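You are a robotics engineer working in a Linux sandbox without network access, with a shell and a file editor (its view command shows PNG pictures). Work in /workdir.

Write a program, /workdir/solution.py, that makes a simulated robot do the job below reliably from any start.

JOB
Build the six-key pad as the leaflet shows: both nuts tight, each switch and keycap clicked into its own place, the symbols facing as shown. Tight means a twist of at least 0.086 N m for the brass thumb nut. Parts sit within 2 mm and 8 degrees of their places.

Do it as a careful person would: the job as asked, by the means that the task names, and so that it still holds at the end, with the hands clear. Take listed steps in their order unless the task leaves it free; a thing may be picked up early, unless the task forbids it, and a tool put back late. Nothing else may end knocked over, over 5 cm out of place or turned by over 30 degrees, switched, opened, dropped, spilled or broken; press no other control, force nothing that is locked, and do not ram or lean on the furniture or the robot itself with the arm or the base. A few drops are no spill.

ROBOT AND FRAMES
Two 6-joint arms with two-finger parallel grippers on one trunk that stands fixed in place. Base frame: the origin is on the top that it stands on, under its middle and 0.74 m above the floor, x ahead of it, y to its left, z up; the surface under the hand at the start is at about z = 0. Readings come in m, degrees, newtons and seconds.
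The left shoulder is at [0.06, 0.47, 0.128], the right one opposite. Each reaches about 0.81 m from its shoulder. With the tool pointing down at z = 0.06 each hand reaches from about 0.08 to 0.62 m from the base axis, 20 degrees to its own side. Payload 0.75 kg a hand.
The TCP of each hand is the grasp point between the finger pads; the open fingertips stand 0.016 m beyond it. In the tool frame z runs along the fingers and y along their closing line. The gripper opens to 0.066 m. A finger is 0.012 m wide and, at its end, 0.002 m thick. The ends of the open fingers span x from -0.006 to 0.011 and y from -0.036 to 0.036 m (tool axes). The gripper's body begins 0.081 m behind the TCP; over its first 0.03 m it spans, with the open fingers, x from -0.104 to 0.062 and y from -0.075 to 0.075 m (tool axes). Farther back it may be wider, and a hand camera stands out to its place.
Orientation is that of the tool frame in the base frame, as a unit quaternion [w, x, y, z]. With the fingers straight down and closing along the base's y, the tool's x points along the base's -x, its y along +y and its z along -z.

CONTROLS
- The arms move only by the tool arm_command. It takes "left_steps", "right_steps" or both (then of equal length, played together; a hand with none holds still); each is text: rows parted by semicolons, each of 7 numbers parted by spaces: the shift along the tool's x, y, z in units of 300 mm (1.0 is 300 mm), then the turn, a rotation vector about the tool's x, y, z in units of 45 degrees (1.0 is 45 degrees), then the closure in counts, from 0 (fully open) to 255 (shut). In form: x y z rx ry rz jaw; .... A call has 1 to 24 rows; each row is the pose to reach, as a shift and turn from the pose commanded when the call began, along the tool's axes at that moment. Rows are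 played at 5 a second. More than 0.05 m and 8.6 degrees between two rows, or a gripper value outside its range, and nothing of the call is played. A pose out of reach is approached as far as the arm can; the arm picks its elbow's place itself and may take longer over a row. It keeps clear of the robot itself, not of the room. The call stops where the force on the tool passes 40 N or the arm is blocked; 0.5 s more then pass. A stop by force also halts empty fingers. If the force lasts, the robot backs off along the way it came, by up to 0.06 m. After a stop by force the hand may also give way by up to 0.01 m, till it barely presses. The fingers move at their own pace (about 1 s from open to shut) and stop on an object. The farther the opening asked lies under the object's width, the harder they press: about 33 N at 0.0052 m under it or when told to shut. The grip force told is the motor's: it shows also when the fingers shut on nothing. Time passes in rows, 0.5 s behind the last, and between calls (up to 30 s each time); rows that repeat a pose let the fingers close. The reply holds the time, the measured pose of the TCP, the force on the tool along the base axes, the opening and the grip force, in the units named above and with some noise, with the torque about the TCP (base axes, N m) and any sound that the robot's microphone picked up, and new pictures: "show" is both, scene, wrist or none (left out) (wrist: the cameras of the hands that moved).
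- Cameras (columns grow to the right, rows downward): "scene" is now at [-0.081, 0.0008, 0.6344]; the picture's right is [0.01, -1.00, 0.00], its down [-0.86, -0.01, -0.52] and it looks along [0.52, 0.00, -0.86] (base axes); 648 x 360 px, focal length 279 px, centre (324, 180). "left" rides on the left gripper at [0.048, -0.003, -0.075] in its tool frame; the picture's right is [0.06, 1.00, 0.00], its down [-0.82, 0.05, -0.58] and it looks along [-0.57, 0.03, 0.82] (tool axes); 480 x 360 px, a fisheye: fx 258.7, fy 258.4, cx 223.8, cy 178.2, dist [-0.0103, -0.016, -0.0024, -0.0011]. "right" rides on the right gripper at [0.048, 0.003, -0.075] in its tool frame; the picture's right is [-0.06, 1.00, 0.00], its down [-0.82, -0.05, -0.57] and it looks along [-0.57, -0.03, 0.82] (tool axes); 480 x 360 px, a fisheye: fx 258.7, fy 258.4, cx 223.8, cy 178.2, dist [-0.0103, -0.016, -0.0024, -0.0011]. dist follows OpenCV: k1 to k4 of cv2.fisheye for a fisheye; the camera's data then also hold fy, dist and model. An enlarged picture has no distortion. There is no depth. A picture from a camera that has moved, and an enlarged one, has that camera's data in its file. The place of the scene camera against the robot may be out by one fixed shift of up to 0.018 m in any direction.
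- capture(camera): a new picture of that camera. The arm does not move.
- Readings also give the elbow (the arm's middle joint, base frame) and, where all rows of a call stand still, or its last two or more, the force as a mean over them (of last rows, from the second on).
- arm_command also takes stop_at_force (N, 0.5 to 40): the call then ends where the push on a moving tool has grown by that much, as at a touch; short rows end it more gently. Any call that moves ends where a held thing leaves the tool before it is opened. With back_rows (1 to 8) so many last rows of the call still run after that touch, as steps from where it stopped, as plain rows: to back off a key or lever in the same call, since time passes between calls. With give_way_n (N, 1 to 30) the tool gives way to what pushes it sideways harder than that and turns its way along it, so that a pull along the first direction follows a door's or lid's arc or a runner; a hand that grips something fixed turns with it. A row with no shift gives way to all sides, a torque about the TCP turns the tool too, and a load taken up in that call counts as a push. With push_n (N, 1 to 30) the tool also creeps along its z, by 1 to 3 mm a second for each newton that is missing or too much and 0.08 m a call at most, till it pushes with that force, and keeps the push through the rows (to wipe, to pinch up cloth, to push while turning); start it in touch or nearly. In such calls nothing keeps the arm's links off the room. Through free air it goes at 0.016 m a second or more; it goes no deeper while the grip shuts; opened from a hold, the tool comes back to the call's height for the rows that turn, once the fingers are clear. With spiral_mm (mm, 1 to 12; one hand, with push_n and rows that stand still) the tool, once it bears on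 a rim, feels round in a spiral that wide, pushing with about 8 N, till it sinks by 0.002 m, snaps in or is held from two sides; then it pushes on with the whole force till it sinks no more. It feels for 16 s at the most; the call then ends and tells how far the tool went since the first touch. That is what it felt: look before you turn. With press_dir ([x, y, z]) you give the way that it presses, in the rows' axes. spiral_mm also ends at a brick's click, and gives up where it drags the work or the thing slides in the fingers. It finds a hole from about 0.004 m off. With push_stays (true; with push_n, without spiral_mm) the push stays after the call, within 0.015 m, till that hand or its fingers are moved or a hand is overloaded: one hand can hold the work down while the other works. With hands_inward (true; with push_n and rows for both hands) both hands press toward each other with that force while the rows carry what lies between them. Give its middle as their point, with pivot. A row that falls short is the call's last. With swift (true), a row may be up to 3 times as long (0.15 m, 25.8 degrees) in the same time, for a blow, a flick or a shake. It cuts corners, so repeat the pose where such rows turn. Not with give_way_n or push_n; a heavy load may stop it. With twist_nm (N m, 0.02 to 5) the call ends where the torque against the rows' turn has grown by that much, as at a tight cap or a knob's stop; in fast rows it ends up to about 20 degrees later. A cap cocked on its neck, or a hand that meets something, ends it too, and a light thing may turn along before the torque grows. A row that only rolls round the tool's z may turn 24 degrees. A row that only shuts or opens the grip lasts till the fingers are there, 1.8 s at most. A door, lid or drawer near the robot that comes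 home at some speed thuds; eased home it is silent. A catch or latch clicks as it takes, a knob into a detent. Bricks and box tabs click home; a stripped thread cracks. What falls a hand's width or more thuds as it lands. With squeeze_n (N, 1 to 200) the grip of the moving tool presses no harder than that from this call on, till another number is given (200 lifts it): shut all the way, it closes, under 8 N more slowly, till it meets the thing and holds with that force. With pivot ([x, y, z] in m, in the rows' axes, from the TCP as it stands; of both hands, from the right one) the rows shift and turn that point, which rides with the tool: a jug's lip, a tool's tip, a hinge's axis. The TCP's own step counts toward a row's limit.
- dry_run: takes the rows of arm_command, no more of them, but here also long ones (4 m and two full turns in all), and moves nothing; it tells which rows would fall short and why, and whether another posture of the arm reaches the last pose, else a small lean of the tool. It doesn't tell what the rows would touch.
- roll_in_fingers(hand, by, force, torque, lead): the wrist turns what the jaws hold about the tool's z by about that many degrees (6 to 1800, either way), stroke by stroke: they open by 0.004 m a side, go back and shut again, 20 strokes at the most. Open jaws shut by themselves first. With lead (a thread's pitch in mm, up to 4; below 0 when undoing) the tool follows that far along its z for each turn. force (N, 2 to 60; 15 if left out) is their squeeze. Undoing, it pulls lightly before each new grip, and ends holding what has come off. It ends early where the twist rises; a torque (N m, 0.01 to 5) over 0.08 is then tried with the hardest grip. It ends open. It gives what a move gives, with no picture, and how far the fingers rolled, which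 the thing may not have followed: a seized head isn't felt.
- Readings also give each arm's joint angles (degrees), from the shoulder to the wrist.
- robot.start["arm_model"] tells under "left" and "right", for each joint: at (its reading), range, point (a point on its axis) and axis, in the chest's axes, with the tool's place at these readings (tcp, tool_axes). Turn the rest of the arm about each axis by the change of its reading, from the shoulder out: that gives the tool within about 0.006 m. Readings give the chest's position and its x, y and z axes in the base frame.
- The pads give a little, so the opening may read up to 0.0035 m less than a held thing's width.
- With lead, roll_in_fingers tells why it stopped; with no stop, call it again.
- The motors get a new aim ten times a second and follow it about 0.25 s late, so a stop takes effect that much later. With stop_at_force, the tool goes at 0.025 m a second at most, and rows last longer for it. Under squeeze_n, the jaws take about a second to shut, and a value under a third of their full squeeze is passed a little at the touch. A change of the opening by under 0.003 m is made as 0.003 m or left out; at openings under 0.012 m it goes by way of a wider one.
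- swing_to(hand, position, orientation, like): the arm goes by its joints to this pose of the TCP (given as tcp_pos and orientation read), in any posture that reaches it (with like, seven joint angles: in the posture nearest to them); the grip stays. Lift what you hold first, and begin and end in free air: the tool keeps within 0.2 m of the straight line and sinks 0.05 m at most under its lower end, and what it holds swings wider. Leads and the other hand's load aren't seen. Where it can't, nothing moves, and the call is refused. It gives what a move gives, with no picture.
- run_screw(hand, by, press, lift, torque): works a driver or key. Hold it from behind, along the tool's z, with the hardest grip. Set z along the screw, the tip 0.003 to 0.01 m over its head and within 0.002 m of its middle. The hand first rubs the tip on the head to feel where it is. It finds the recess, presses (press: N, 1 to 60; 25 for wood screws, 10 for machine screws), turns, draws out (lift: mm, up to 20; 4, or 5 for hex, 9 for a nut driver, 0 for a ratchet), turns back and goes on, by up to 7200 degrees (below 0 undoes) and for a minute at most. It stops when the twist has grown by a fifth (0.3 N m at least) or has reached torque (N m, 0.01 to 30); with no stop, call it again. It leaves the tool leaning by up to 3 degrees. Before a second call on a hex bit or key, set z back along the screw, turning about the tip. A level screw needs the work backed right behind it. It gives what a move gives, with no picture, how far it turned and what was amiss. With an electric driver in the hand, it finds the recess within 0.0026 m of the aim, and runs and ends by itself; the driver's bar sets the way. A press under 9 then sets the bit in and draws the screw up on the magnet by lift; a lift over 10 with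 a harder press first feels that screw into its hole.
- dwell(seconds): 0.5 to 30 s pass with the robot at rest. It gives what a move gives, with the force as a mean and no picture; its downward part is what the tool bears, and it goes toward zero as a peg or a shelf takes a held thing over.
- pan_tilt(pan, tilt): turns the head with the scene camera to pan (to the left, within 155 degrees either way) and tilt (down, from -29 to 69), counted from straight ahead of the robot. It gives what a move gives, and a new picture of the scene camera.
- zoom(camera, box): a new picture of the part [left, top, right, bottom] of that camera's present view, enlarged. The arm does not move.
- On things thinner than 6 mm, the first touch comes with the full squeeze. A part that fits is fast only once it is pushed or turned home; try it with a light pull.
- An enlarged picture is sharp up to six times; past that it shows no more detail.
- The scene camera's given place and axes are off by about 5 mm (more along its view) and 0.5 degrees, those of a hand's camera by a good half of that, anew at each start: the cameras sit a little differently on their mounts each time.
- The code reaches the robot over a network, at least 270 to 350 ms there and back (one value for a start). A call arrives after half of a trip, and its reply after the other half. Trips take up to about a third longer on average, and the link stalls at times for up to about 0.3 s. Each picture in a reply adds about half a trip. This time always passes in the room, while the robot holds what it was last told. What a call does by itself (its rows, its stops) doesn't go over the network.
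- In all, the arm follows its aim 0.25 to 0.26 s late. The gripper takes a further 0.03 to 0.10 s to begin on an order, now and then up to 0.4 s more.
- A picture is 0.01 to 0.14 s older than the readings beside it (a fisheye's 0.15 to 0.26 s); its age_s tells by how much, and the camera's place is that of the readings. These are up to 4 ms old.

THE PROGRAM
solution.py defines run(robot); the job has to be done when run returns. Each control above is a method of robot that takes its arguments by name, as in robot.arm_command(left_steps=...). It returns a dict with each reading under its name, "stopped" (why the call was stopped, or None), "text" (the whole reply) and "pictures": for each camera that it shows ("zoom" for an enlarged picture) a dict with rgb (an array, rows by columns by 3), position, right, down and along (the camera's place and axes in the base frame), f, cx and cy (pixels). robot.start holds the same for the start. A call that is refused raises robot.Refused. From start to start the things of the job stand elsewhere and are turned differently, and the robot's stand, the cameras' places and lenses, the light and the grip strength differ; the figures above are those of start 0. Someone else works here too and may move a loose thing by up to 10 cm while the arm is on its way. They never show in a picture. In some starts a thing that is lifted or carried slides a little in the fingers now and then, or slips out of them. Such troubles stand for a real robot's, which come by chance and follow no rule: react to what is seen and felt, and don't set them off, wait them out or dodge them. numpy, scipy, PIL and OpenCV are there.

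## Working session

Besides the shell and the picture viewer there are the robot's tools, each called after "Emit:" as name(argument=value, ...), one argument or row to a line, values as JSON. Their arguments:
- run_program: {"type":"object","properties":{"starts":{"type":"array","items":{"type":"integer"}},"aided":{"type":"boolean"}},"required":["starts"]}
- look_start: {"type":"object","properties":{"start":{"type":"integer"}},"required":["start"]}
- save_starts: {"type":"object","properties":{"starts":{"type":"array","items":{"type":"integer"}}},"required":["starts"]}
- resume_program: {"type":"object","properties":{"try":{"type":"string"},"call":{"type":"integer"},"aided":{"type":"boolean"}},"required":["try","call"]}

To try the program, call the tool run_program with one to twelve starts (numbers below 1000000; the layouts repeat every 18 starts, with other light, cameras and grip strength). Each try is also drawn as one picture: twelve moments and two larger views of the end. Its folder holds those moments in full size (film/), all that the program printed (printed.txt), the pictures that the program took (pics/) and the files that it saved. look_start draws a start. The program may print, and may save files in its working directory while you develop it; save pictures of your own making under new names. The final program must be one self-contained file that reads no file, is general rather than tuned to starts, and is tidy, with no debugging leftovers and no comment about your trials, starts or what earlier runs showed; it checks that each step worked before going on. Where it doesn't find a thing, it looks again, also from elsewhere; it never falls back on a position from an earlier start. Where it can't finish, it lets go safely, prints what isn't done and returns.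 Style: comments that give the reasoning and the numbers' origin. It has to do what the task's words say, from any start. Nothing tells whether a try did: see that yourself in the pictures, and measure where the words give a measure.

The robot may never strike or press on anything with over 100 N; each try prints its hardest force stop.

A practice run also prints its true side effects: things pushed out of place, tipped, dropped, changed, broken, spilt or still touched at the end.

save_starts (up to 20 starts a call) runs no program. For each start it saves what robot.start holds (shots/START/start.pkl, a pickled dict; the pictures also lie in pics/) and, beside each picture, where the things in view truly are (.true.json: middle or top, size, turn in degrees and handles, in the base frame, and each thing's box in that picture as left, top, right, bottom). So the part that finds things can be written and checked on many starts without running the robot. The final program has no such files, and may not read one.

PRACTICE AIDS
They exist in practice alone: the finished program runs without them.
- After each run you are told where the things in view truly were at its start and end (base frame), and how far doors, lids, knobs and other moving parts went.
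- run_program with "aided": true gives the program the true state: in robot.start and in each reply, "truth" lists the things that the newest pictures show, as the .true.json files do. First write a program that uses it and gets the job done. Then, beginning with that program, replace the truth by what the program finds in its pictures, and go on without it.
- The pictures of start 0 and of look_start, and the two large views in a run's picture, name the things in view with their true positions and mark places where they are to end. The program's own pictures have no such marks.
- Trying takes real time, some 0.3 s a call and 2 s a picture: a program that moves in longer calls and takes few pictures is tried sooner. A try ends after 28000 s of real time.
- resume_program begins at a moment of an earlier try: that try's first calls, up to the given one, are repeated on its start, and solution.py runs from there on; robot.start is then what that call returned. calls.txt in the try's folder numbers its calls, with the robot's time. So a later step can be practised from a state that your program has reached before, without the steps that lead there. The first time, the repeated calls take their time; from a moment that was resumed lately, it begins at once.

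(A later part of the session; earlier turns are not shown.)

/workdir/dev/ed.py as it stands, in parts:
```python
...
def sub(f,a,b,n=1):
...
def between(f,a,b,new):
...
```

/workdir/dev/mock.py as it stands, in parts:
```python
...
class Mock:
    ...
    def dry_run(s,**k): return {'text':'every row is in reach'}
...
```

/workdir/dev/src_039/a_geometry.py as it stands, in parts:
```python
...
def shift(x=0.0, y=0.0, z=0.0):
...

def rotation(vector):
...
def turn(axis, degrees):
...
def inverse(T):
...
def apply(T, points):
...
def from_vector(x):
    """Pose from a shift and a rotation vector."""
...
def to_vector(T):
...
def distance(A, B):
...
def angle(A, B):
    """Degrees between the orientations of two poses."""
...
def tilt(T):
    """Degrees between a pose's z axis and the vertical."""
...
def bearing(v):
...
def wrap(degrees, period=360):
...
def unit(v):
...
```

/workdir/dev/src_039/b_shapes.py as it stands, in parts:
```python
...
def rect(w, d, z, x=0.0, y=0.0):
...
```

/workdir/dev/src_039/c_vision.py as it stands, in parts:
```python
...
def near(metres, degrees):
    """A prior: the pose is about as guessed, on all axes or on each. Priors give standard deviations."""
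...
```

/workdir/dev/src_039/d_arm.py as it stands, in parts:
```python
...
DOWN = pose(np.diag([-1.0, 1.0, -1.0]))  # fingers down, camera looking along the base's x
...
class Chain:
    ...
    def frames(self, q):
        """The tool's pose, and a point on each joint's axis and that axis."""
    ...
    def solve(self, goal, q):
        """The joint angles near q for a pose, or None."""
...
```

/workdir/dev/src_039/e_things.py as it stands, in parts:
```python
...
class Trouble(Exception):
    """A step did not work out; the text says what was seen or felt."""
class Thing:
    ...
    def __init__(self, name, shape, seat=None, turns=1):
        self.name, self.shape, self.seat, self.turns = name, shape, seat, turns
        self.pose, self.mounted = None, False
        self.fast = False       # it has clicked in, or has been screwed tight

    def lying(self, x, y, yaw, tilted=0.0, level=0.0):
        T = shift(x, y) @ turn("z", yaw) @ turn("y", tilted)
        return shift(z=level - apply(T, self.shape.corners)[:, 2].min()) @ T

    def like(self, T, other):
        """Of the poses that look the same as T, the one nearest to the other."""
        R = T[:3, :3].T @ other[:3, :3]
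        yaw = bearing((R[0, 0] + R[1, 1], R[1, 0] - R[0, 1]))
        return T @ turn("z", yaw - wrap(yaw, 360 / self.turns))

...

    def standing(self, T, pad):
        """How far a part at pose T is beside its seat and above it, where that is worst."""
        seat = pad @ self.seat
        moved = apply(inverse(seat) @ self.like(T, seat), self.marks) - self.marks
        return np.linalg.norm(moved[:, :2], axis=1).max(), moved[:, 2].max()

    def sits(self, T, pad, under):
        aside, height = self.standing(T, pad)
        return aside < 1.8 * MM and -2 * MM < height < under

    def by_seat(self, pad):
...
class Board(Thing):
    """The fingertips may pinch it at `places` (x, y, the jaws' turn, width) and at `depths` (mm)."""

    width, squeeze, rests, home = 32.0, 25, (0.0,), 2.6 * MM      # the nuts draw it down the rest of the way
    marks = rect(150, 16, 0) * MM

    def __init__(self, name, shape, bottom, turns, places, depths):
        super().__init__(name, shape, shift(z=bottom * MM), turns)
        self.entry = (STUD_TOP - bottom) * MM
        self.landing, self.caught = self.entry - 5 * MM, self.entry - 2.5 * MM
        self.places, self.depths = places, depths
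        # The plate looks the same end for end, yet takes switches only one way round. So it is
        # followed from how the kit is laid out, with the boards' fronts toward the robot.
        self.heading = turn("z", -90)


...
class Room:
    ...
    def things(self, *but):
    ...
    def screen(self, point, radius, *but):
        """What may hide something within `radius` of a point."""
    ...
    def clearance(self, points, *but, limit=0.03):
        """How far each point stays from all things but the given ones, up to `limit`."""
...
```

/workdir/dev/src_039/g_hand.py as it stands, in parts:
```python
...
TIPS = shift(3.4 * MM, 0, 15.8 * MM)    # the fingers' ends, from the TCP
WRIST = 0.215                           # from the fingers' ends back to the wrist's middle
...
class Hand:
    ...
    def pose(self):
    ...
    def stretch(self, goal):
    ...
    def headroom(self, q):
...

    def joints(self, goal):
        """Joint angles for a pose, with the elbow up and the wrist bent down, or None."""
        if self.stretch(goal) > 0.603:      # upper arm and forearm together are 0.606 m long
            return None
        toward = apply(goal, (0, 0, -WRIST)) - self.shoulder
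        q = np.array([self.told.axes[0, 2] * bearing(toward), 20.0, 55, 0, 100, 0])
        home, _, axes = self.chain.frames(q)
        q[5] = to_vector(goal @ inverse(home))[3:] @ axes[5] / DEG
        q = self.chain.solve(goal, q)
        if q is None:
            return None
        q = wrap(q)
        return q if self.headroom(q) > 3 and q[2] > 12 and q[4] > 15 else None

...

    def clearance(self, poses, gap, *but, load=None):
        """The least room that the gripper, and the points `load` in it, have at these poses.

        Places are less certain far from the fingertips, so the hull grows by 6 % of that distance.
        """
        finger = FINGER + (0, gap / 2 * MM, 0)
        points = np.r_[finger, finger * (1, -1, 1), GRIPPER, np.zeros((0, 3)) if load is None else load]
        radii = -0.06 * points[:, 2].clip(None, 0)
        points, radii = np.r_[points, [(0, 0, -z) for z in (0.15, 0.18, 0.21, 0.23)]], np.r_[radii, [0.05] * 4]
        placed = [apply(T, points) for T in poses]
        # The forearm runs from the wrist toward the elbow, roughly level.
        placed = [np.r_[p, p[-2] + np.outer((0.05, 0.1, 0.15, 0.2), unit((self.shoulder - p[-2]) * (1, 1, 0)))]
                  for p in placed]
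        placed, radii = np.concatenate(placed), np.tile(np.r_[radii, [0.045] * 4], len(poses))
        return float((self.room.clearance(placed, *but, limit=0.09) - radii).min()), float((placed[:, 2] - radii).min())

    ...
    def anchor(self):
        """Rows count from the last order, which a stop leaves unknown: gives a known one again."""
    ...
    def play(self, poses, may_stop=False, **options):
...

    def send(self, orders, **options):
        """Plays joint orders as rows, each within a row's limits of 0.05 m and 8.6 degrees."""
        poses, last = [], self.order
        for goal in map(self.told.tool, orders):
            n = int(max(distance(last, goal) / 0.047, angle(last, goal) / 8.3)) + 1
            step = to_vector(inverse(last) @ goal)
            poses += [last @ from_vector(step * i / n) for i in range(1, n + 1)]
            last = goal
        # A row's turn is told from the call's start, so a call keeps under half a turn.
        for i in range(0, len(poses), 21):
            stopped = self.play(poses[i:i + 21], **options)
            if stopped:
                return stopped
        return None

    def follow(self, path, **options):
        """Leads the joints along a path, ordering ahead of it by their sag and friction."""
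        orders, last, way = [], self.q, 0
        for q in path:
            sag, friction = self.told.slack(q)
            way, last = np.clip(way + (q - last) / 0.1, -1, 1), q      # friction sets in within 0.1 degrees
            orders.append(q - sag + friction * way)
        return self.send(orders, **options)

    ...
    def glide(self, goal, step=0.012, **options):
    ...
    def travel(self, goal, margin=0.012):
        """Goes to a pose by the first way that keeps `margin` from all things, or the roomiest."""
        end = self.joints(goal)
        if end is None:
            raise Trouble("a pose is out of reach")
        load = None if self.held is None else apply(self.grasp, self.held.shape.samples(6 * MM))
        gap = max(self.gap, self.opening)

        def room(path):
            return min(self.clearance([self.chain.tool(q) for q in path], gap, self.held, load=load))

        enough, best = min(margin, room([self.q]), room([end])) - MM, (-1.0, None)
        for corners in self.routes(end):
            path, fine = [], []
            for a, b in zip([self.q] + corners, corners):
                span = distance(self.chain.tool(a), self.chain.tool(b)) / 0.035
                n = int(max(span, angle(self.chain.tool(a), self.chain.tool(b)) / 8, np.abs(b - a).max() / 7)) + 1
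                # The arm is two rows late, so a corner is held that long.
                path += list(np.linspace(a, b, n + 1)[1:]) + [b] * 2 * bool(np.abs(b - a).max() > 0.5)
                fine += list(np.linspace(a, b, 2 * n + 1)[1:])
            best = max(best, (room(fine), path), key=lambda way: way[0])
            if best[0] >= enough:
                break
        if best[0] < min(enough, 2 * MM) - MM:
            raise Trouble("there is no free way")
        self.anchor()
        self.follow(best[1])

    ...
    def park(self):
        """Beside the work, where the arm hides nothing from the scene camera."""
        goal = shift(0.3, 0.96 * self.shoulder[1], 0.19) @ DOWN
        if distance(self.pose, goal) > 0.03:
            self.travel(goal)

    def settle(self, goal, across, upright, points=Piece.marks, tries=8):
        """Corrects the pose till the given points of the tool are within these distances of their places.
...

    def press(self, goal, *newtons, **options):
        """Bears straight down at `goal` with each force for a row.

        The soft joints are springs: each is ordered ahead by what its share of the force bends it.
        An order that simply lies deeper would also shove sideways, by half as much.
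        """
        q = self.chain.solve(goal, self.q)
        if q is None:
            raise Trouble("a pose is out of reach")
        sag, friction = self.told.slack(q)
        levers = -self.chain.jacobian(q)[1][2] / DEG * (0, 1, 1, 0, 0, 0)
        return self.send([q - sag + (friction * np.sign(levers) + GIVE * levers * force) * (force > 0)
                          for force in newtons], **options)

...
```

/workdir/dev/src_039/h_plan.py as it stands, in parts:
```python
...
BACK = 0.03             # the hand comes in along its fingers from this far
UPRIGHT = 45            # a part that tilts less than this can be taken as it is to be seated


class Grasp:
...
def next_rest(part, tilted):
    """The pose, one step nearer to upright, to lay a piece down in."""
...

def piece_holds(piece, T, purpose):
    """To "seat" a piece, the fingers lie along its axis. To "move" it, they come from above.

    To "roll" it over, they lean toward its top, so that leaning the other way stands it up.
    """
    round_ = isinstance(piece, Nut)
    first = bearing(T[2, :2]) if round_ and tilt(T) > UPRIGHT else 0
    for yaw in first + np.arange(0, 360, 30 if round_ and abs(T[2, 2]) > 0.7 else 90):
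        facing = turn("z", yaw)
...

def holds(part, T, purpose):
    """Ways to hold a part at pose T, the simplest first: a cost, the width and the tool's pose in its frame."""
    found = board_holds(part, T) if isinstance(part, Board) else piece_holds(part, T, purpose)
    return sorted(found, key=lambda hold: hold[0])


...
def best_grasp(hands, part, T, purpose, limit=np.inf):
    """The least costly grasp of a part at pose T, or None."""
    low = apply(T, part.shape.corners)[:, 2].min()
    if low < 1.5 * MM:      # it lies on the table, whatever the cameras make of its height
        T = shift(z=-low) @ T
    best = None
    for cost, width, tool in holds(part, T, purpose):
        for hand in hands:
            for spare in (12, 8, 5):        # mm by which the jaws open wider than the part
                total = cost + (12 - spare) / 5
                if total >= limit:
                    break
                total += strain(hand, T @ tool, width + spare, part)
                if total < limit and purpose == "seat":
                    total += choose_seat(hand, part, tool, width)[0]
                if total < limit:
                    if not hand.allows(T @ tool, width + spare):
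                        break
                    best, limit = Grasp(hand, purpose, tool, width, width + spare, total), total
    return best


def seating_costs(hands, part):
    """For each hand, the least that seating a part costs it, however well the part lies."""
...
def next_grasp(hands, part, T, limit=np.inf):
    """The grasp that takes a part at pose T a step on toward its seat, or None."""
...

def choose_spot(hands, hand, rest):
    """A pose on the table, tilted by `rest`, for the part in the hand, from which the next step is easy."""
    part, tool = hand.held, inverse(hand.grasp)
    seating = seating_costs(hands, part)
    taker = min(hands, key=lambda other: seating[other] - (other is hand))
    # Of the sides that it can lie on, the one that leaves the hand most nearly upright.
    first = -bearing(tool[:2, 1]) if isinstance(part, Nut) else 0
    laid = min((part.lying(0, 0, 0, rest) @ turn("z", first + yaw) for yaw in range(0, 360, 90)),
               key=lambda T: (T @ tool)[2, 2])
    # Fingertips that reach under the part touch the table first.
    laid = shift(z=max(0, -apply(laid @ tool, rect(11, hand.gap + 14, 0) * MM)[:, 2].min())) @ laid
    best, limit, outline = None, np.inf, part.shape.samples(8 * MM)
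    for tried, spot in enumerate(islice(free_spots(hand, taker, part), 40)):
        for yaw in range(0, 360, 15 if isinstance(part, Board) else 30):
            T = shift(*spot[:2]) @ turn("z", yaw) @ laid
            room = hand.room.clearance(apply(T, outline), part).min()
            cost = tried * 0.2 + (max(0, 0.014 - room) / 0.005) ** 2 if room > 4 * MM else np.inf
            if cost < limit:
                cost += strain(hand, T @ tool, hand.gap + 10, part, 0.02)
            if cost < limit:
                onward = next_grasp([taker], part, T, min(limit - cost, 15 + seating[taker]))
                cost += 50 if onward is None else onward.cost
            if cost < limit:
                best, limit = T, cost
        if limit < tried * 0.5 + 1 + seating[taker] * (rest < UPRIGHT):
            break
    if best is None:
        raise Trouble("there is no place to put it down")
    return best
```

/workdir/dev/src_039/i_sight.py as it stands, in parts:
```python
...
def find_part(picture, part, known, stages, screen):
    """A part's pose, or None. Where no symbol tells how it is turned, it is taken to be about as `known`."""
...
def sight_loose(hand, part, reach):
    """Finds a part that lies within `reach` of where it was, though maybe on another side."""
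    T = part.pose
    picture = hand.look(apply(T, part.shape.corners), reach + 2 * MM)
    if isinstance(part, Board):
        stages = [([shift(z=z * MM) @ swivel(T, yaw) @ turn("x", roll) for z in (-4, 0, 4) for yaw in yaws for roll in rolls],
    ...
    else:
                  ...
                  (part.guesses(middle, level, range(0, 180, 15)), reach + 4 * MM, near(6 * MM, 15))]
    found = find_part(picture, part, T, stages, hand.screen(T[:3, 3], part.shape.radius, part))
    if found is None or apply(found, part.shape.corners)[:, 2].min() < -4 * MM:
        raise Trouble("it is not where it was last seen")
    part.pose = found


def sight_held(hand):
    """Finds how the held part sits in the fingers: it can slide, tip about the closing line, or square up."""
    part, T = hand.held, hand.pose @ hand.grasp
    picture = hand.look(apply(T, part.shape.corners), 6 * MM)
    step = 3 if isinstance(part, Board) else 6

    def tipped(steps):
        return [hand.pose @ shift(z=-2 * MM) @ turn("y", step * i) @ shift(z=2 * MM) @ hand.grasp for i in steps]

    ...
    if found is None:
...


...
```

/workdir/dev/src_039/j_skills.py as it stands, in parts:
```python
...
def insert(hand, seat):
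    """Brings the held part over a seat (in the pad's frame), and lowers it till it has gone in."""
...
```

```bash
cd /workdir; cat src/c_vision.py; cat dev/trial.py dev/mock.py dev/ed.py
```

```text
from b_shapes import *


# ---------------------------------------------------------------- pictures and model fitting

class Picture:
    """A camera's picture with its lens; `pose` is the camera's pose in the robot's base frame."""

    def __init__(self, data):
        self.rgb = data["rgb"]
        self.height, self.width = self.rgb.shape[:2]
        axes = np.stack([data["right"], data["down"], data["along"]], 1)
        self.pose = pose(nearest_rotation(axes), data["position"])
        self.focal = np.array([data["f"], data.get("fy", data["f"])])
        self.centre = np.array([data["cx"], data["cy"]]) - 0.5      # pixel middles count from 0.5
        self.fisheye = data.get("dist")
        self.smooth = cv2.GaussianBlur(self.rgb.astype(np.float32), (0, 0), 1.0)

    def around(self, point, radius):
        """The part of this picture that lies within `radius` (m) of a point."""
        middle, half = self.project(point)[0], radius / self.grain(point)
        (u0, v0), (u1, v1) = np.clip([middle - half, middle + half], 0, (self.width, self.height)).astype(int)
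        part = copy.copy(self)
        part.rgb, part.smooth = self.rgb[v0:v1, u0:u1], self.smooth[v0:v1, u0:u1]
        part.height, part.width, part.centre = v1 - v0, u1 - u0, self.centre - (u0, v0)
        return part

    def grain(self, point):
        """Metres to a pixel at a point."""
        seen = apply(inverse(self.pose), point)
        return (seen[2] if self.fisheye is None else np.linalg.norm(seen)) / self.focal[0]

    def _bend(self, theta):
        return 1 + sum(k * theta ** (2 * i + 2) for i, k in enumerate(self.fisheye))

    def pixels(self, points):
        """Where points, given in the camera's frame, show."""
        if self.fisheye is None:
            return points[:, :2] / np.maximum(points[:, 2:], 1e-4) * self.focal + self.centre
        r = np.hypot(points[:, :1], points[:, 1:2]) + 1e-12
        theta = np.arctan2(r, points[:, 2:])
        return points[:, :2] / r * theta * self._bend(theta) * self.focal + self.centre

    def rays(self, pixels):
        m = (np.atleast_2d(pixels) - self.centre) / self.focal
        if self.fisheye is None:
            return unit(np.c_[m, np.ones(len(m))])
        bent = theta = np.linalg.norm(m, axis=1, keepdims=True) + 1e-12
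        for _ in range(6):
            theta = bent / self._bend(theta)
        return np.c_[m / bent * np.sin(theta), np.cos(theta)]

    def project(self, points):
        return self.pixels(apply(inverse(self.pose), np.atleast_2d(points)))

    def on_level(self, pixels, z):
        """Where the pixels' rays meet the level plane at height z."""
        rays = self.rays(pixels) @ self.pose[:3, :3].T
        return self.pose[:3, 3] + rays * ((z - self.pose[2, 3]) / np.minimum(rays[:, 2:], -1e-3))

    def inside(self, pixels, margin=3):
        return ((pixels > margin) & (pixels < np.array([self.width, self.height]) - 1 - margin)).all(1)


class Outline:
    """Points every few pixels along the edges of a shape at pose T that a picture shows."""

    def __init__(self, picture, shape, T, step=5.0, screen=None, clip=True):
        view = inverse(picture.pose) @ T
        eye, e = inverse(view)[:3, 3], shape.edges
        sight = eye - e[:, :3]
        sides = (e[:, 6:9] * sight).sum(1) * (e[:, 9:] * sight).sum(1)
        a, b = apply(view, e[:, :3]), apply(view, e[:, 3:6])
        length = np.linalg.norm(picture.pixels(a) - picture.pixels(b), axis=1).clip(0, 3000)
        # Carrying the remainder from edge to edge samples a ring of short edges evenly, too.
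        reach = np.cumsum(np.where(sides <= 0, length, 0))
        at = np.arange(step / 2, reach[-1], step)
        i = np.searchsorted(reach, at)
        along = e[i, 3:6] - e[i, :3]
        points = e[i, 3:6] - along * ((reach[i] - at) / length[i])[:, None]
        seen = apply(view, points)
        keep = (seen[:, 2] > 0.01) & (picture.inside(picture.pixels(seen)) | (not clip))
        keep[keep] = ~shape.hides(points[keep], eye)
        if screen is not None:
            keep[keep] = ~screen.hides(apply(T, points[keep]), picture.pose[:3, 3])
        self.picture, self.points, self.edge = picture, points[keep], i[keep]
        self.pixels = picture.pixels(seen[keep])
        self.tangents = unit(picture.pixels(apply(view, self.points + unit(along[keep]) * 1e-4)) - self.pixels)
        self.normals = self.tangents[:, ::-1] * (-1, 1)

    def match(self, radius):
        """Finds the picture's edge across each point, within `radius` pixels."""
        offsets = np.arange(-radius - 1, radius + 1.01, 0.5)
        profile = 0
        for slide in (-1.5, 0, 1.5):
            at = (self.pixels + self.tangents * slide)[:, None] + self.normals[:, None] * offsets[:, None]
            profile = profile + cv2.remap(self.picture.smooth, at.astype(np.float32), None, cv2.INTER_LINEAR,
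                                          borderMode=cv2.BORDER_REPLICATE) / 3
        # The grain grows with the root of the brightness, so slopes are judged against that.
        profile = profile * 4 / np.sqrt(profile.mean(1, keepdims=True) + 8)
        slope = np.linalg.norm(profile[:, 2:] - profile[:, :-2], axis=2)
        before, here, after, offsets = slope[:, :-2], slope[:, 1:-1], slope[:, 2:], offsets[2:-2]
        merit = ((here >= before) & (here >= after)) * here / (here + 3) * np.exp(-0.8 * (offsets / radius) ** 2)
        best = np.arange(len(merit)), merit.argmax(1)
        a, b, c = before[best], here[best], after[best]
        offset = offsets[best[1]] + 0.5 * np.clip(0.5 * (a - c) / np.minimum(a - 2 * b + c, -1e-6), -1, 1)
        self.found = self.pixels + self.normals * offset[:, None]
        self.weights = (merit[best] > 0) * (b > 0.8) * (b / (b + 2)) ** 2      # 0.8: the grain's slope

    def misfit(self, T):
        """Distances (pixels) to the found edges at pose T, and their change with a step of T."""
        view = inverse(self.picture.pose) @ T
        seen = apply(view, self.points)
        pixels = self.picture.pixels(seen)
        pull = np.stack([((self.picture.pixels(seen + axis * 1e-6) - pixels) * self.normals).sum(1) / 1e-6
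                         for axis in view[:3, :3].T], 1)
        return ((self.found - pixels) * self.normals).sum(1), np.c_[pull, np.cross(self.points, pull)]


class Fit:
    """A fitted pose, the share of the model's edges that the pictures confirm, and its information."""

    def __init__(self, T, share=0.0, count=0, information=np.zeros((6, 6))):
        self.pose, self.share, self.count, self.information = T, share, count, information


def near(metres, degrees):
    """A prior: the pose is about as guessed, on all axes or on each. Priors give standard deviations."""
    return lambda guess, T: to_vector(inverse(guess) @ T) / np.r_[np.ones(3) * metres, np.ones(3) * degrees * DEG]


def resting(metres, degrees):
    """A prior: height and tilt are about as guessed, place and turn on the table are free."""
    return lambda guess, T: np.r_[(T[:3, 3] - guess[:3, 3]) / (0.3, 0.3, metres),
                                  np.cross(T[2, :3], guess[2, :3]) / (degrees * DEG)]


def refine(picture, shape, T, prior, radii=(5, 3, 2, 2), screen=None):
    """Moves a shape from pose T till its edges lie on the picture's; prior(T) holds it back."""
    step = np.clip(shape.radius / picture.grain(T[:3, 3]) / 8, 2, 5)
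    for radius in radii:
        outline = Outline(picture, shape, T, step, screen)
        if len(outline.points) < 12:
            return Fit(T)
        outline.match(radius)
        found, known = outline.weights, prior(T)
        slope = np.stack([(prior(T @ from_vector(step * 1e-6)) - known) / 1e-6 for step in np.eye(6)], 1)
        for width in (0.5, 0.3, 0.2, 0.2):
            misfit, J = outline.misfit(T)
            # Neighbouring points share their errors, so ten of them count as one of 1 px.
            weights = 0.1 * found / (1 + (misfit / max(0.5, radius * width)) ** 2)
            information = J.T @ (J * weights[:, None])
            T = T @ from_vector(np.linalg.solve(information + slope.T @ slope + np.eye(6),
                                                J.T @ (misfit * weights) - slope.T @ prior(T)))
    return Fit(T, float(np.mean((np.abs(misfit) < 1) * np.minimum(1, found / 0.4))), len(found), information)


class EdgeMap:
    """A shrunken picture's edge strength in eight directions, to try many poses quickly."""

    def __init__(self, picture, shrink, reach, blind=None):
        self.picture, self.shrink, self.reach = picture, shrink, int(np.ceil(reach / shrink))
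        size = round(picture.width / shrink), round(picture.height / shrink)
        self.scale = np.divide(size, (picture.width, picture.height))
        small = cv2.resize(picture.rgb.astype(np.float32), size, interpolation=cv2.INTER_AREA)
        small = cv2.GaussianBlur(8 * np.sqrt(small + 8), (0, 0), 0.8)
        gx, gy = cv2.Sobel(small, -1, 1, 0) / 8, cv2.Sobel(small, -1, 0, 1) / 8
        xx, xy, yy = (gx * gx).sum(2), (gx * gy).sum(2), (gy * gy).sum(2)
        strength = np.sqrt(xx + yy)
        if blind is not None:
            strength *= 1 - cv2.resize(blind, size, interpolation=cv2.INTER_NEAREST)
        self.pad = 2 * self.reach + 1
        self.maps = []
        for a in np.arange(8) * np.pi / 4:
            agree = ((xx - yy) * np.cos(a) + 2 * xy * np.sin(a)) / (xx + yy + 1e-6)
            merit = np.maximum(agree, 0) ** 2 * strength ** 2 / (strength ** 2 + 2.0 ** 2)
            self.maps.append(np.pad(merit.astype(np.float32), self.pad, constant_values=0.1))

    def slide(self, shape, T, screen=None):
        """The best merit of the shape's outline when slid over the picture, and the pose for it."""
        outline = Outline(self.picture, shape, T, 2.5 * self.shrink, screen, clip=False)
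        r = self.reach
        at = np.round((outline.pixels + 0.5) * self.scale - 0.5).astype(int) + self.pad
        near = ((at >= r) & (at < np.array(self.maps[0].shape[::-1]) - r)).all(1)
        if near.sum() < 8:
            return 0.0, T
        bins = np.round(np.arctan2(outline.normals[:, 1], outline.normals[:, 0]) / (np.pi / 8)).astype(int) % 8
        total = sum(self.maps[k][v - r:v + r + 1, u - r:u + r + 1] for (u, v), k in zip(at[near], bins[near]))
        v, u = np.unravel_index(total.argmax(), total.shape)
        middle = apply(inverse(self.picture.pose) @ T, outline.points[near].mean(0))
        ray = self.picture.rays(self.picture.pixels(middle[None]) + (np.array([u, v]) - r) / self.scale)[0]
        step = self.picture.pose[:3, :3] @ (ray * middle[2] / ray[2] - middle)
        return float(total.max() / (near.sum() + 5)), shift(*step) @ T


def search(picture, shape, guesses, reach, detail, prior, screen=None, tries=3):
    """The best fit that starts within `reach` (m) of one of the guessed poses.

    `detail` (m) is how far a guess's outline may be off in form; it sets the coarseness.
    """
    grain = picture.grain(guesses[0][:3, 3])
    shrink = max(1.0, detail / grain)
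    edges = EdgeMap(picture, shrink, reach / grain)
    ranked = sorted(((*edges.slide(shape, guess, screen), guess) for guess in guesses), key=lambda found: -found[0])
    radii = [r for r in (16, 10, 6, 4) if r < 3.5 * shrink] + [3, 2, 2]
    return max((refine(picture, shape, T, partial(prior, guess), radii, screen) for _, T, guess in ranked[:tries]),
               key=lambda fit: fit.share)


def search_closely(picture, shape, guesses, reach, detail, prior, screen=None, tries=3):
    """A search, and finer ones around its result.

    Close parallel edges easily catch a fit a little too near, too far or too tilted.
    """
    fit = search(picture, shape, guesses, reach, detail, prior, screen, tries)
    prior = partial(prior, min(guesses, key=lambda T: angle(T, fit.pose)))
    step = 3 * picture.grain(fit.pose[:3, 3]) / shape.radius        # moves the outline by about three pixels
    edges = EdgeMap(picture, 2.0, 12)
    for _ in range(3):
        R, place = fit.pose[:3, :3], fit.pose[:3, 3]
        nearby = [pose(rotation(picture.pose[:3, 0] * tip * step) @ R, place + (place - picture.pose[:3, 3]) * away * step)
                  for away in range(-2, 3) for tip in (-2.7, 0, 2.7)]
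        ranked = sorted((edges.slide(shape, T, screen) for T in nearby), key=lambda found: -found[0])
        finer = max((refine(picture, shape, T, prior, (3, 2, 2), screen) for _, T in ranked[:4]), key=lambda found: found.share)
        if finer.share < fit.share + 0.015:
            break
        fit = finer
    return fit
"""dev wrapper: logs every step of src/k_job.py into trace.txt and saves overlays"""
import sys,time,traceback,os,pickle,builtins
sys.path.insert(0,'/workdir/dev')
SRC=os.environ.get('SRC','/workdir/src')
from dv import *
import k_job,j_skills,i_sight,h_plan,g_hand,f_survey
from k_job import *
MODS=[k_job,j_skills,i_sight,h_plan,g_hand,f_survey]
F=None; S={'n':0,'t':0,'pic':0,'depth':0,'truth':{}}
def L(*a):
    F.write('[%4d %6.1f] '%(S['n'],S['t'])+'  '*S['depth']+' '.join(str(x) for x in a)+'\n'); F.flush()
class Spy:
    def __init__(s,robot): s._r=robot; s.start=robot.start; s.Refused=robot.Refused
    def __getattr__(s,name):
        def f(**k):
            if S['t']>S.get('limit',1e9) or S.get('troubles',0)>S.get('most',99) or os.path.exists('/workdir/dev/STOP'): S['limit']=1e9; S['most']=99; raise Enough()
            try: r=getattr(s._r,name)(**k)
            except s.Refused as e: L('REFUSED',name,e); raise
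            S['n']+=1; S['t']=r.get('time',S['t'])
            if 'left_wrist_force' in r: S['last']=r
            t=r.get('truth')
            if t:
                S['now']=t if isinstance(t,list) else t['things']
                for x in S['now']: S['truth'][x['name']]=x
            extra=[l for l in r.get('text','').split('\n') if l and not l.startswith(('time','left_','right_','chest','head ','head_','left joints','right joints'))] if name not in('zoom','capture','pan_tilt') else [l for l in r.get('text','').split('\n') if l.startswith('heard')]
            if name=='dry_run': S['dry']=S.get('dry',0)+1; extra=[]
            if extra: L('*',name,[e.replace('; the commanded pose is now the measured one','') for e in extra])
            return r
        return f
def patch(name,after=None,before=None):
    orig=getattr(k_job,name)
    def f(*a,**k):
        if before: before(*a,**k)
        S['depth']+=1
        try: r=orig(*a,**k)
        finally: S['depth']-=1
        if after: after(r,*a,**k)
        return r
    for m in MODS:
        if hasattr(m,name): setattr(m,name,f)
def method(cls,name,after=None,before=None,indent=1):
    orig=getattr(cls,name)
    def f(*a,**k):
        if before: before(*a,**k)
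        S['depth']+=indent
        try: r=orig(*a,**k)
        finally: S['depth']-=indent
        if after: after(r,*a,**k)
        return r
    setattr(cls,name,f)
def overlay(pic,shape,T,screen):
    S['pic']+=1; os.makedirs('ov',exist_ok=True)
    im=pic.rgb if T is None else draw(pic,shape,T,screen=screen,step=6)
    cv2.imwrite('ov/%03d.jpg'%S['pic'],im[...,::-1],[cv2.IMWRITE_JPEG_QUALITY,85]); return S['pic']
def fit_done(r,pic,shape,stages,screen):
    S['lastpic']=pic
    S['fit']='ov%d %s'%(overlay(pic,shape,r.pose if r else stages[0][0][0],screen),'%.2f/%d'%(r.share,r.count) if r else 'NONE')
    if r is None or r.share<.68: L('LOW',S['fit'])
    p=copy.copy(pic); p.rgb=p.smooth=None
    pickle.dump((S['n'],p,shape,[(g,re) for g,re,_ in stages[:2]],screen,r),open('ov/%03d.pkl'%S['pic'],'wb'))
def frc(h): r=S['last']; return 'F%s Tz%.2f gap%.1f'%(r[h.side+'_wrist_force'],r[h.side+'_wrist_torque'][2],h.gap)
def off(part,pad): seat=pad@part.seat; return '%s aside %.2f h %.2f'%(show(inverse(seat)@part.like(part.pose,seat)),*(x*1e3 for x in part.standing(part.pose,pad)))
def true(p): return [(t['name'][-5:],t['centre'],t['yaw'],t['tilt']) for t in S.get('now',[]) if t['name'] in('keypad base','keypad circuit board','switch plate')]
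def keep(key): return lambda h,*a,**k: S.__setitem__(key,{'T':a[0].pose if a and hasattr(a[0],'shape') else None,'G':h.grasp,'B':h.room.base.pose})
def col(p):
    if not isinstance(p,Piece): return ''
    pic=S['lastpic']; med=np.median(pic.smooth.reshape(-1,3)[::7],axis=0)+1
    c=colour_seen(pic,np.broadcast_to(med,pic.smooth.shape),p,p.pose); return 'colour %s med %s misfit %.1f'%(c.round(0),med.round(0),colour_misfit(c,p.colour))
class Enough(BaseException): pass
def number(): return int(os.getcwd().rstrip('/').split('start')[-1].split('/')[0]) if 'start' in os.getcwd() else -1
def install():
    patch('best_fit',fit_done)
    patch('sight_loose',lambda r,h,p,re:L('loose',S['fit'],show(inverse(S['a']['T'])@p.pose),'at',p.pose[:3,3]*1e3,'tilt %.0f'%tilt(p.pose),col(p),S.pop('sym','')),keep('a'))
    patch('sight_held',lambda r,h,*a:L('held',S['fit'],show(inverse(S['b']['G'])@h.grasp),'gap %.1f'%h.gap,S.pop('sym','')),keep('b'))
    patch('sight_pad',lambda r,h,p:L('pad',S['fit'],show(inverse(S['c']['B']@p.seat)@r@p.seat)),keep('c'))
    patch('sight_layers',lambda r,h:L('LAYERS',S['fit'],show(inverse(h.room.base.pose)@r@h.room.base.pose)[[0,1,5]]))
    patch('sight_whole',lambda r,h:L('whole',show(inverse(S['d']['B'])@h.room.base.pose)),keep('d'))
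    patch('sight_both',lambda r,h:L('both',off(h.held,r),frc(h)))
    patch('sight_seated',lambda r,h,p:L('seated',p.name,S['fit'],off(p,r),true(p) if isinstance(p,Board) else ''))
    patch('symbol_match',lambda r,*a:S.setdefault('sym',[]).append(round(float(r),2)))
    patch('choose_grasp',lambda g,H,p:L('grasp',None if g is None else '%s %s %.1f open %.0f %s'%(g.hand.side,g.purpose,g.cost,g.opening,g.tool[:3,3]*1e3),'dry %d'%S.pop('dry') if 'dry' in S else ''))
    patch('choose_spot',lambda T,H,h,rest:L('spot',T[:3,3]*1e3,rest))
    patch('close_on',lambda r,h,*a:L('closed',frc(h)))
    patch('free_roll',lambda r,*a:L('roll range',r))
    patch('stroke',lambda r,h,d,s,tw:L('stroke',round(d),s,tw,r,'spin %.0f'%h.spin,frc(h)))
    patch('click_home',lambda r,h:L('click',h.held.fast,frc(h)))
    patch('calibrate',lambda r,s:L('cal',len(s),r[-1].round(1),'max',r.max().round(1),[c.chain.offsets for c in {s[-1].camera} if hasattr(c,'chain')]))
    method(Hand,'settle',lambda r,h,g,*a,**k:L('settle',show(inverse(g)@h.pose)))
    method(Hand,'press',lambda r,h,g,*a,**k:L('press',a,frc(h),((h.pose[:3,3]-g[:3,3])*1e3)))
    method(Hand,'travel',lambda r,h,g,*a,**k:L('travel',h.side,g[:3,3]*1e3,h.q.round(0)))
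    method(Hand,'find_fingers',lambda r,h:L('fingers',h.camera[:3,3]*1e3))
    method(Job,'advance',None,lambda j,p:L('=====',p.name,'cpu %.0f'%time.process_time()))
    method(Job,'survey',lambda r,j,**k:L('survey missing',[t.name for t in [j.room.base,j.room.tray,*j.room.stands,*j.room.parts] if t.pose is None],'base',None if j.room.base.pose is None else show(j.room.base.pose)))
    method(Job,'free_hands',None,lambda j:L('free hands'))
    method(Job,'hunt',None,lambda j,t:L('hunt',t.name))
    method(Job,'look_over',None,lambda j:L('look over'))
    method(Job,'__init__',lambda r,j,robot:S.__setitem__('job',j))
    def say(*a): S['troubles']=S.get('troubles',0)+1; L('PRINT',*a); builtins.print('%.0fs'%S['t'],*[str(x)[:150] for x in a])
    k_job.print=say
def main(robot,body=None,limit=1e9,most=99):
    S.update(limit=limit,most=most)
    global F; F=open('trace.txt','w'); install(); t0=time.time(); R=Spy(robot)
    try: (body or k_job.run)(R)
    except Enough: L('ENOUGH'); print('stopped early; mounted',sum(p.mounted for p in S['job'].room.parts))
    except Exception: L(traceback.format_exc()); print(traceback.format_exc()[-600:])
    S.update(limit=1e9,most=99); t=robot.capture(camera='scene').get('truth'); pickle.dump(t if isinstance(t,list) or t is None else t['things'],open('truth_end.pkl','wb'))
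    print('sim %.0f s, real %.0f s, cpu %.0f s, calls %d'%(S['t'],time.time()-t0,time.process_time(),S['n']))
"""kinematic mock: no vision, perfect arm"""
import trial
from trial import *
from sv import load,STARTS
POSES=pickle.load(open('/workdir/dev/poses.pkl','rb'))
class Refused(Exception): pass
class Mock:
    Refused=Refused
    def __init__(s,n):
        s.start=load(n)[0]; s.ch={k:Chain(s.start,k) for k in('left','right')}; s.t=0
        s.q={k:np.array(s.start[k+'_joint angles'])[JOINTS] for k in s.ch}; s.order={k:reading(s.start,k) for k in s.ch}; s.gap={k:66 for k in s.ch}; s.width=15; s.turned=0; s.worst=1; s.pressing=False
    def reply(s,text='',stopped=None):
        r={'text':text,'stopped':stopped,'time':s.t,'pictures':{'zoom':s.start['pictures']['left']}}
        for k,c in s.ch.items():
            q=s.q[k]; T=c.tool(q); x,y,z,w=Rotation.from_matrix(T[:3,:3]).as_quat()
            r.update({k+'_tcp_pos':T[:3,3],k+'_orientation':[w,x,y,z],k+'_joint angles':np.insert(q,2,0),k+'_finger_gap':s.gap[k]*MM,k+'_wrist_force':[0,0,0],k+'_wrist_torque':[0,0,0]})
        return r
    def arm_command(s,left_steps=None,right_steps=None,**o):
        k='left' if left_steps else 'right'; rows=np.array([[float(v) for v in r.split()] for r in (left_steps or right_steps).split(';')]); c=s.ch[k]
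        assert len(rows)<=24; last=s.order[k]; q=s.q[k]; q0=q
        for r in rows:
            T=s.order[k]@from_vector(r[:6]*((.3,)*3+(45*DEG,)*3))
            assert distance(T,last)<.05 and (angle(T,last)<8.6 or angle(T,last)<24 and abs(T[:3,2]@last[:3,2])>.99999),(distance(T,last),angle(T,last))
            q=c.solve(T,q); assert q is not None; assert (q>c.limits[:,0]).all() and (q<c.limits[:,1]).all(),q; last=T
        s.order[k]=last; sag,fr=c.slack(q); d=q+sag-q0; s.q[k]=q0+d-np.clip(d,-fr,fr); s.t+=len(rows)*.2+.85
        s.gap[k]=66*(1-rows[-1,6]/255) if rows[-1,6]<255 else s.width
        if 'twist_nm' in o:
            s.turned+=abs(q[5]-q0[5])
            if s.turned>2500: s.order[k]=c.tool(s.q[k]); return s.reply('','torque')
        if 'spiral_mm' in o: s.order[k]=c.tool(s.q[k])
        return s.reply('heard: snap' if s.gap[k]<17.2 and s.gap[k]!=17 and s.q[k] is not None and o.get('may') is None and s.pressing else '')
    def dry_run(s,**k): return {'text':'every row is in reach'}
    def dwell(s,seconds): s.t+=seconds+.35; return s.reply()
    def zoom(s,**k): s.t+=.5; return s.reply()
    capture=pan_tilt=zoom
    def swing_to(s,hand,position,orientation):
        w,x,y,z=orientation; s.order[hand]=pose(Rotation.from_quat([x,y,z,w]).as_matrix(),position); s.t+=1.5; return s.reply()
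def body(R):
    job=Job(R); room=job.room; n=N[0]
    for x,T in zip([room.leaflet,room.tray,*room.stands,room.base,*room.parts],POSES[n]): x.pose=T.copy()
    for p in room.parts[2:4]: p.pose=flat(p.pose)
    for p in room.parts[:2]:
        if p.pose[2,3]>.008 and tilt(p.pose)<3: p.pose[2,3]=.014
    job.park()
    for h in job.hands:
        sg=[]; sight_landmark(h,sg); print(h.side,len(sg),end=' '); h.park()
    job.survey=lambda **k:job.park()
    job.build(room.parts); job.park(); print('done',n,end=' ')
N=[0]
def setup():
    def bf(pic,shape,stages,screen): G=stages[0][0]; return Fit(G[len(G)//3 if len(G)%3==0 and len(G)<13 else len(G)//2],1,100)
    i_sight.best_fit=k_job.best_fit=bf; trial.overlay=lambda *a:0
    i_sight.refine=lambda pic,sh,T,*a:Fit(T,1,100); trial.col=lambda p:''
    i_sight.symbol_match=k_job.symbol_match=lambda *a:0
    i_sight.search_closely=lambda *a:Fit(np.eye(4),1); i_sight.calibrate=lambda s:np.zeros(1); i_sight.Sighting=lambda *a:None; k_job.calibrate=lambda s:np.zeros(1)
    def close(hand,part,grasp,width,o=j_skills.close_on): M[0].width=width-1; o(hand,part,grasp,width)
    k_job.close_on=close
    def ins(hand,seat,o=j_skills.insert): M[0].turned=0; return o(hand,seat)
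    k_job.insert=ins
M=[0]
if __name__=='__main__':
    n=int(sys.argv[1]); N[0]=n; os.makedirs('/tmp/mock%d'%n,exist_ok=True); os.chdir('/tmp/mock%d'%n); os.makedirs('ov',exist_ok=True); setup(); M[0]=Mock(n)
    _p=trial.patch
    trial.patch=lambda name,*a,**k:None if name=='calibrate' else _p(name,*a,**k)
    def pr(s,goal,*a,**k):
        M[0].pressing=a[-1]>9; s.glide(shift(z=(-1.0*(a[-1]>9) if isinstance(s.held,Nut) else -(s.held.landing/MM-.5)*(a[-1]<9))*MM)@goal); M[0].pressing=False
    Hand.press=pr
    trial.main(M[0],body)
"""small edit helpers"""
def sub(f,a,b,n=1):
    s=open(f).read(); assert s.count(a)>=1,(f,a); assert n!=1 or s.count(a)==1,(f,a,s.count(a)); open(f,'w').write(s.replace(a,b))
def between(f,a,b,new):
    s=open(f).read(); i=s.index(a); j=s.index(b,i) if b else len(s); open(f,'w').write(s[:i]+new+s[j:])
```

```bash
cd /workdir; cat > /tmp/ed1.py <<'EOF'
import sys; sys.path.insert(0,'/workdir/dev')
from ed import *
g='/workdir/src/g_hand.py'
between(g,'    def joints(self, goal):','    def clearance(self, poses','''    def joints(self, goal, spare=1.0):
        """Joint angles for a pose, with the elbow up and the wrist bent down, or None.

        A plan keeps the whole `spare` from the arm's limits, since the pose will yet be corrected.
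        """
        if self.stretch(goal) > 0.606 - 3 * MM * spare:     # the length of upper arm and forearm
            return None
        toward = apply(goal, (0, 0, -WRIST)) - self.shoulder
        q = np.array([self.told.axes[0, 2] * bearing(toward), 20.0, 55, 0, 100, 0])
        home, _, axes = self.chain.frames(q)
        q[5] = to_vector(goal @ inverse(home))[3:] @ axes[5] / DEG
        q = self.chain.solve(goal, q)
        if q is None:
            return None
        q = wrap(q)
        return q if min(self.headroom(q) / 3, q[2] / 12, q[4] / 15) > spare else None

    def allows(self, goal, gap):
        """Whether the robot would go to a pose, with 3 mm to spare: it gives the arm's foot and the mast a wide berth."""
        for foot, berth in ((self.shoulder, 0.22), (0, 0.11)):
            inward = (foot - goal[:3, 3]) * (1, 1, 0)
            if np.linalg.norm(inward) < berth:
                q = self.joints(shift(*unit(inward) * 3 * MM) @ goal)
                self.anchor()
                return q is not None and "short" not in self.robot.dry_run(**self.rows([self.told.tool(q)], gap))["text"]
        return True

''')
between(g,'    def send(self, orders','    def follow(self','''    def send(self, orders, **options):
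        """Plays joint orders as rows, each within a row's limits of 0.05 m and 8.6 degrees."""
        goals, stopped = [self.told.tool(q) for q in orders], None
        while goals and not stopped:
            # A row's turn is told from the call's start, so a call keeps under half a turn.
            poses = [self.order]
            while goals and len(poses) <= 21:
                last = poses[-1]
                rows = int(max(distance(last, goals[0]) / 0.047, angle(last, goals[0]) / 8.3)) + 1
                poses.append(goals.pop(0) if rows == 1 else last @ from_vector(to_vector(inverse(last) @ goals[0]) / rows))
            stopped = self.play(poses[1:], **options)
        return stopped

''')
sub(g,'''        end = self.joints(goal)
        if end is None:
            raise Trouble("a pose is out of reach")
        load''','''        end = self.joints(goal, spare=0.2)
        if end is None:
            raise Trouble("a pose is out of reach")
        load''')
sub(g,'''        if distance(self.pose, goal) > 0.03:
            self.travel(goal)
''','''        if distance(self.pose, goal) > 0.03:
            self.travel(goal)
        self.adrift = True      # a stop of the other arm may change this one's order, too
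''')
between(g,'        self.anchor()\n        for ease in','    def press(self','''        for tried, ease in enumerate(np.linspace(1, 1.5, tries) ** 2):
            self.anchor()
            self.rest()
            miss = (apply(goal, points) - apply(self.pose, points)) / ease
            if np.linalg.norm(miss[:, :2], axis=1).max() < across and abs(miss[:, 2].mean()) < upright:
                return
            self.glide(goal)
            # Friction does not account for a miss that stays this large.
            self.adrift |= tried == 2 and distance(self.pose, goal) > 2 * MM

''')

e='/workdir/src/e_things.py'
sub(e,'''        self.fast = False       # it has clicked in, or has been screwed tight
''','''        self.fast = False       # it has clicked in, or has been screwed tight
        self.pushes = 0         # how often it has been pushed with all force and has not clicked
        self.bad_grasps, self.bad_leads = [], []    # tool poses that failed; poses that a close look did not bear out
''')
sub(e,'''    def like(self, T, other):''','''    def settled(self, T):
        """The pose that it tips into when it is let go at pose T on the bare table."""
        rest = min(self.rests, key=lambda rest: abs(rest - tilt(T)))
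        R = rotation(unit(np.cross((0, 0, 1), T[:3, 2])) * (rest - tilt(T)) * DEG) @ T[:3, :3]
        T = pose(R, apply(T, self.middle) - R @ self.middle)
        return shift(z=-apply(T, self.shape.corners)[:, 2].min()) @ T

    def like(self, T, other):''')
sub(e,'''    def sits(self, T, pad, under):
        aside, height = self.standing(T, pad)
        return aside < 1.8 * MM and -2 * MM < height < under
''','''    def sits(self, pad, under, within=1.8 * MM):
        aside, height = self.standing(self.pose, pad)
        return aside < within and -2 * MM < height < under
''')
sub(e,'''    def standing(self, T, pad):
        """How far a part at pose T is beside its seat and above it, where that is worst."""
        seat = pad @ self.seat
        moved = apply(inverse(seat) @ self.like(T, seat), self.marks) - self.marks''','''    def standing(self, pad):
        """How far a part is beside its seat and above it, where that is worst."""
        seat = pad @ self.seat
        moved = apply(inverse(seat) @ self.like(self.pose, seat), self.marks) - self.marks''')
sub(e,'self.standing(self.pose, pad)','self.standing(pad)')
sub(e,'''    marks = rect(150, 16, 0) * MM
''','''    middle, marks = (0, 0, 0), rect(150, 16, 0) * MM
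''')

h='/workdir/src/h_plan.py'
sub(h,'''UPRIGHT = 45            # a part that tilts less than this can be taken as it is to be seated
''','''UPRIGHT = 45            # a part that tilts less than this can be taken as it is to be seated
LEAN = (-42, 30)        # so far the hand can lean at the table, with its camera or its bracket low
''')
between(h,'def piece_holds(','def holds(','''def seat_holds(piece, facing):
    """The fingers lie along the piece's axis."""
    # A nut sits on the axis of the wrist's roll, and the others in the middle of the pads.
    aside, leans = (-TIPS[0, 3], (0,)) if isinstance(piece, Nut) else (0, (0, 10, -10, 20, -20))
    for lean in leans:
        tips = shift(aside, 0, piece.tips + 5 * MM * abs(np.sin(lean * DEG)))
        yield (lean / 8) ** 2, piece.width, facing @ tips @ turn("y", lean) @ DOWN


def roll_holds(piece, level, tilted):
    """The fingers lean toward the piece's top, so that leaning the other way stands it up."""
    for lean in np.copysign((42, 37, 32), tilted):
        after = np.clip(lean - tilted + np.copysign(next_rest(piece, abs(tilted)), tilted), *LEAN)
        yield ((lean + after - sum(LEAN)) / 12) ** 2, piece.width, level @ turn("y", lean) @ DOWN @ shift(z=2 * MM)


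def move_holds(piece, level, tilted, slope):
    """The fingers come from above, with level jaws, however the piece slopes across them."""
    # Close by the robot the hand can hardly turn, and may have to take a piece by its corners.
    askews = (0,) if isinstance(piece, Nut) else (0, 15, -15, 28, -28, 40, -40)
    for lean in (0, 12, -12, 24, -24, 36, -36):
        for askew, (cost, depth) in product(askews, ((0, 2), (4, -1), (9, -3.5))):
            yield (cost + (lean / 20) ** 2 + abs(askew) / 2.5 + abs(slope) / 8,
                   piece.width * (1 + min(abs(askew) + abs(slope), 35) / 75),
                   level @ turn("x", -slope) @ turn("z", askew) @ turn("y", lean) @ DOWN @ shift(z=depth * MM))
        if isinstance(piece, Switch) and 80 < abs(tilted) < 120 and abs(slope) < 20:
            # Close by a wall, it can still be had between its stem and its pin, 18.7 mm apart.
            yield (6 + (lean / 20) ** 2, 18.7,
                   shift(z=0.9 * MM) @ level @ turn("z", 90) @ turn("y", lean) @ DOWN @ shift(z=4.5 * MM))


def piece_holds(piece, T, purpose):
    """Ways to "seat" a piece, to "roll" it over or just to "move" it, by each pair of its sides."""
    round_ = isinstance(piece, Nut)
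    first = bearing(T[2, :2]) if round_ and tilt(T) > UPRIGHT else 0
    for yaw in first + np.arange(0, 360, 30 if round_ and abs(T[2, 2]) > 0.7 else 90):
        facing = turn("z", yaw)
        up = (T @ facing)[2, :3]
        tilted, slope = np.arctan2(-up[0], up[2]) / DEG, np.arcsin(np.clip(up[1], -1, 1)) / DEG
        level = facing @ shift(*piece.middle) @ turn("y", -tilted)
        if purpose == "move" and abs(slope) < 46:
            yield from move_holds(piece, level, tilted, slope)
        elif abs(slope) < 20:
            yield from seat_holds(piece, facing) if purpose == "seat" else roll_holds(piece, level, tilted)


''')
sub(h,'''    for cost, width, tool in holds(part, T, purpose):
        for hand in hands:''','''    for cost, width, tool in holds(part, T, purpose):
        cost += 5 * sum(distance(T @ tool, bad) < 5 * MM and angle(T @ tool, bad) < 8 for bad in part.bad_grasps)
        for hand in hands:''')
between(h,'def choose_spot(','    best, limit, outline','''def laying(hand, rest):
    """The pose in which to let the held part go on the table, so that it lies tilted by `rest`."""
    part, tool = hand.held, inverse(hand.grasp)
    # Of the sides that it can lie on, the one that leaves the hand most nearly upright and the jaws level.
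    first = -bearing(tool[:2, 1]) if isinstance(part, Nut) else 0
    R = min((turn("y", rest) @ turn("z", first + yaw) @ tool for yaw in range(0, 360, 90)),
            key=lambda R: R[2, 2] + abs(R[2, 1]))
    # Where the hand cannot lean far enough, the part tips the rest of the way by itself.
    lean = bearing((-R[2, 2], R[2, 0]))
    R = R @ turn("y", np.clip(lean, *LEAN) - lean)
    # Fingertips that reach under the part touch the table first.
    points = np.r_[apply(R @ hand.grasp, part.shape.corners), apply(R, rect(11, hand.gap + 14, 0) * MM)]
    return shift(z=-points[:, 2].min()) @ R @ hand.grasp


def choose_spot(hands, hand, rest):
    """A pose on the table for the part in the hand, from which the next step is easy."""
    part, tool, laid = hand.held, inverse(hand.grasp), laying(hand, rest)
    seating = seating_costs(hands, part)
    taker = min(hands, key=lambda other: seating[other] - (other is hand))
''')
sub(h,'next_grasp([taker], part, T, min(','next_grasp([taker], part, part.settled(T), min(')

i='/workdir/src/i_sight.py'
between(i,'    found = find_part(picture, part, T, stages, hand.screen(T[:3, 3], part.shape.radius, part))\n    if found is None or apply','def sight_held','''    found = find_part(picture, part, T, stages, hand.screen(T[:3, 3], part.shape.radius, part))
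    others = [other.pose for other in hand.room.things(part) if isinstance(other, Piece) and type(other) is type(part)]
    if (found is None or apply(found, part.shape.corners)[:, 2].min() < -4 * MM
            or any(distance(found, other) < 6 * MM for other in others)):
        if isinstance(part, Piece):
            part.pose = None
            part.bad_leads.append(T)
        raise Trouble("it is not where it was last seen")
    part.pose = found


''')
between(i,'    def tipped(steps):','    found = find_part(picture, part, T, stages, hand.screen(T[:3, 3], part.shape.radius, part))\n    if found is None:\n        raise Trouble("it does not show between','''    def tipped(axis, steps):
        return [hand.pose @ shift(z=-2 * MM) @ turn(axis, step * i) @ shift(z=2 * MM) @ hand.grasp
                for i in range(-steps, steps + 1)]

    stages = [(tipped("y", 1), 3 * MM, near(3 * MM, 8)),
              (tipped("y", 12) + tipped("x", 7) + tipped("z", 7), 8 * MM, near(5 * MM, 12))]
''')
EOF
python /tmp/ed1.py; grep -n "sits(\|standing(" src/*.py dev/trial.py
```

```text
src/e_things.py:44:    def standing(self, pad):
src/e_things.py:50:    def sits(self, pad, under, within=1.8 * MM):
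src/e_things.py:51:        aside, height = self.standing(pad)
src/j_skills.py:85:        if isinstance(part, Switch) and not is_in(hand, pad) and part.standing(part.pose, pad)[1] < part.landing:
src/j_skills.py:95:    return hand.held.fast or hand.held.sits(hand.held.pose, pad, hand.held.caught)
src/j_skills.py:159:    if not nut.sits(nut.pose, pad, nut.caught):
src/j_skills.py:167:    return nut.standing(nut.pose, pad)[1]
src/j_skills.py:179:    height, finishing = nut.standing(nut.pose, pad)[1], 0
src/j_skills.py:209:        return part.sits(part.pose, pad, part.home)
src/k_job.py:150:            begun = isinstance(part, Piece) and grasp.purpose == "seat" and part.sits(part.pose, pad, part.caught)
dev/trial.py:62:def off(part,pad): seat=pad@part.seat; return '%s aside %.2f h %.2f'%(show(inverse(seat)@part.like(part.pose,seat)),*(x*1e3 for x in part.standing(part.pose,pad)))
```

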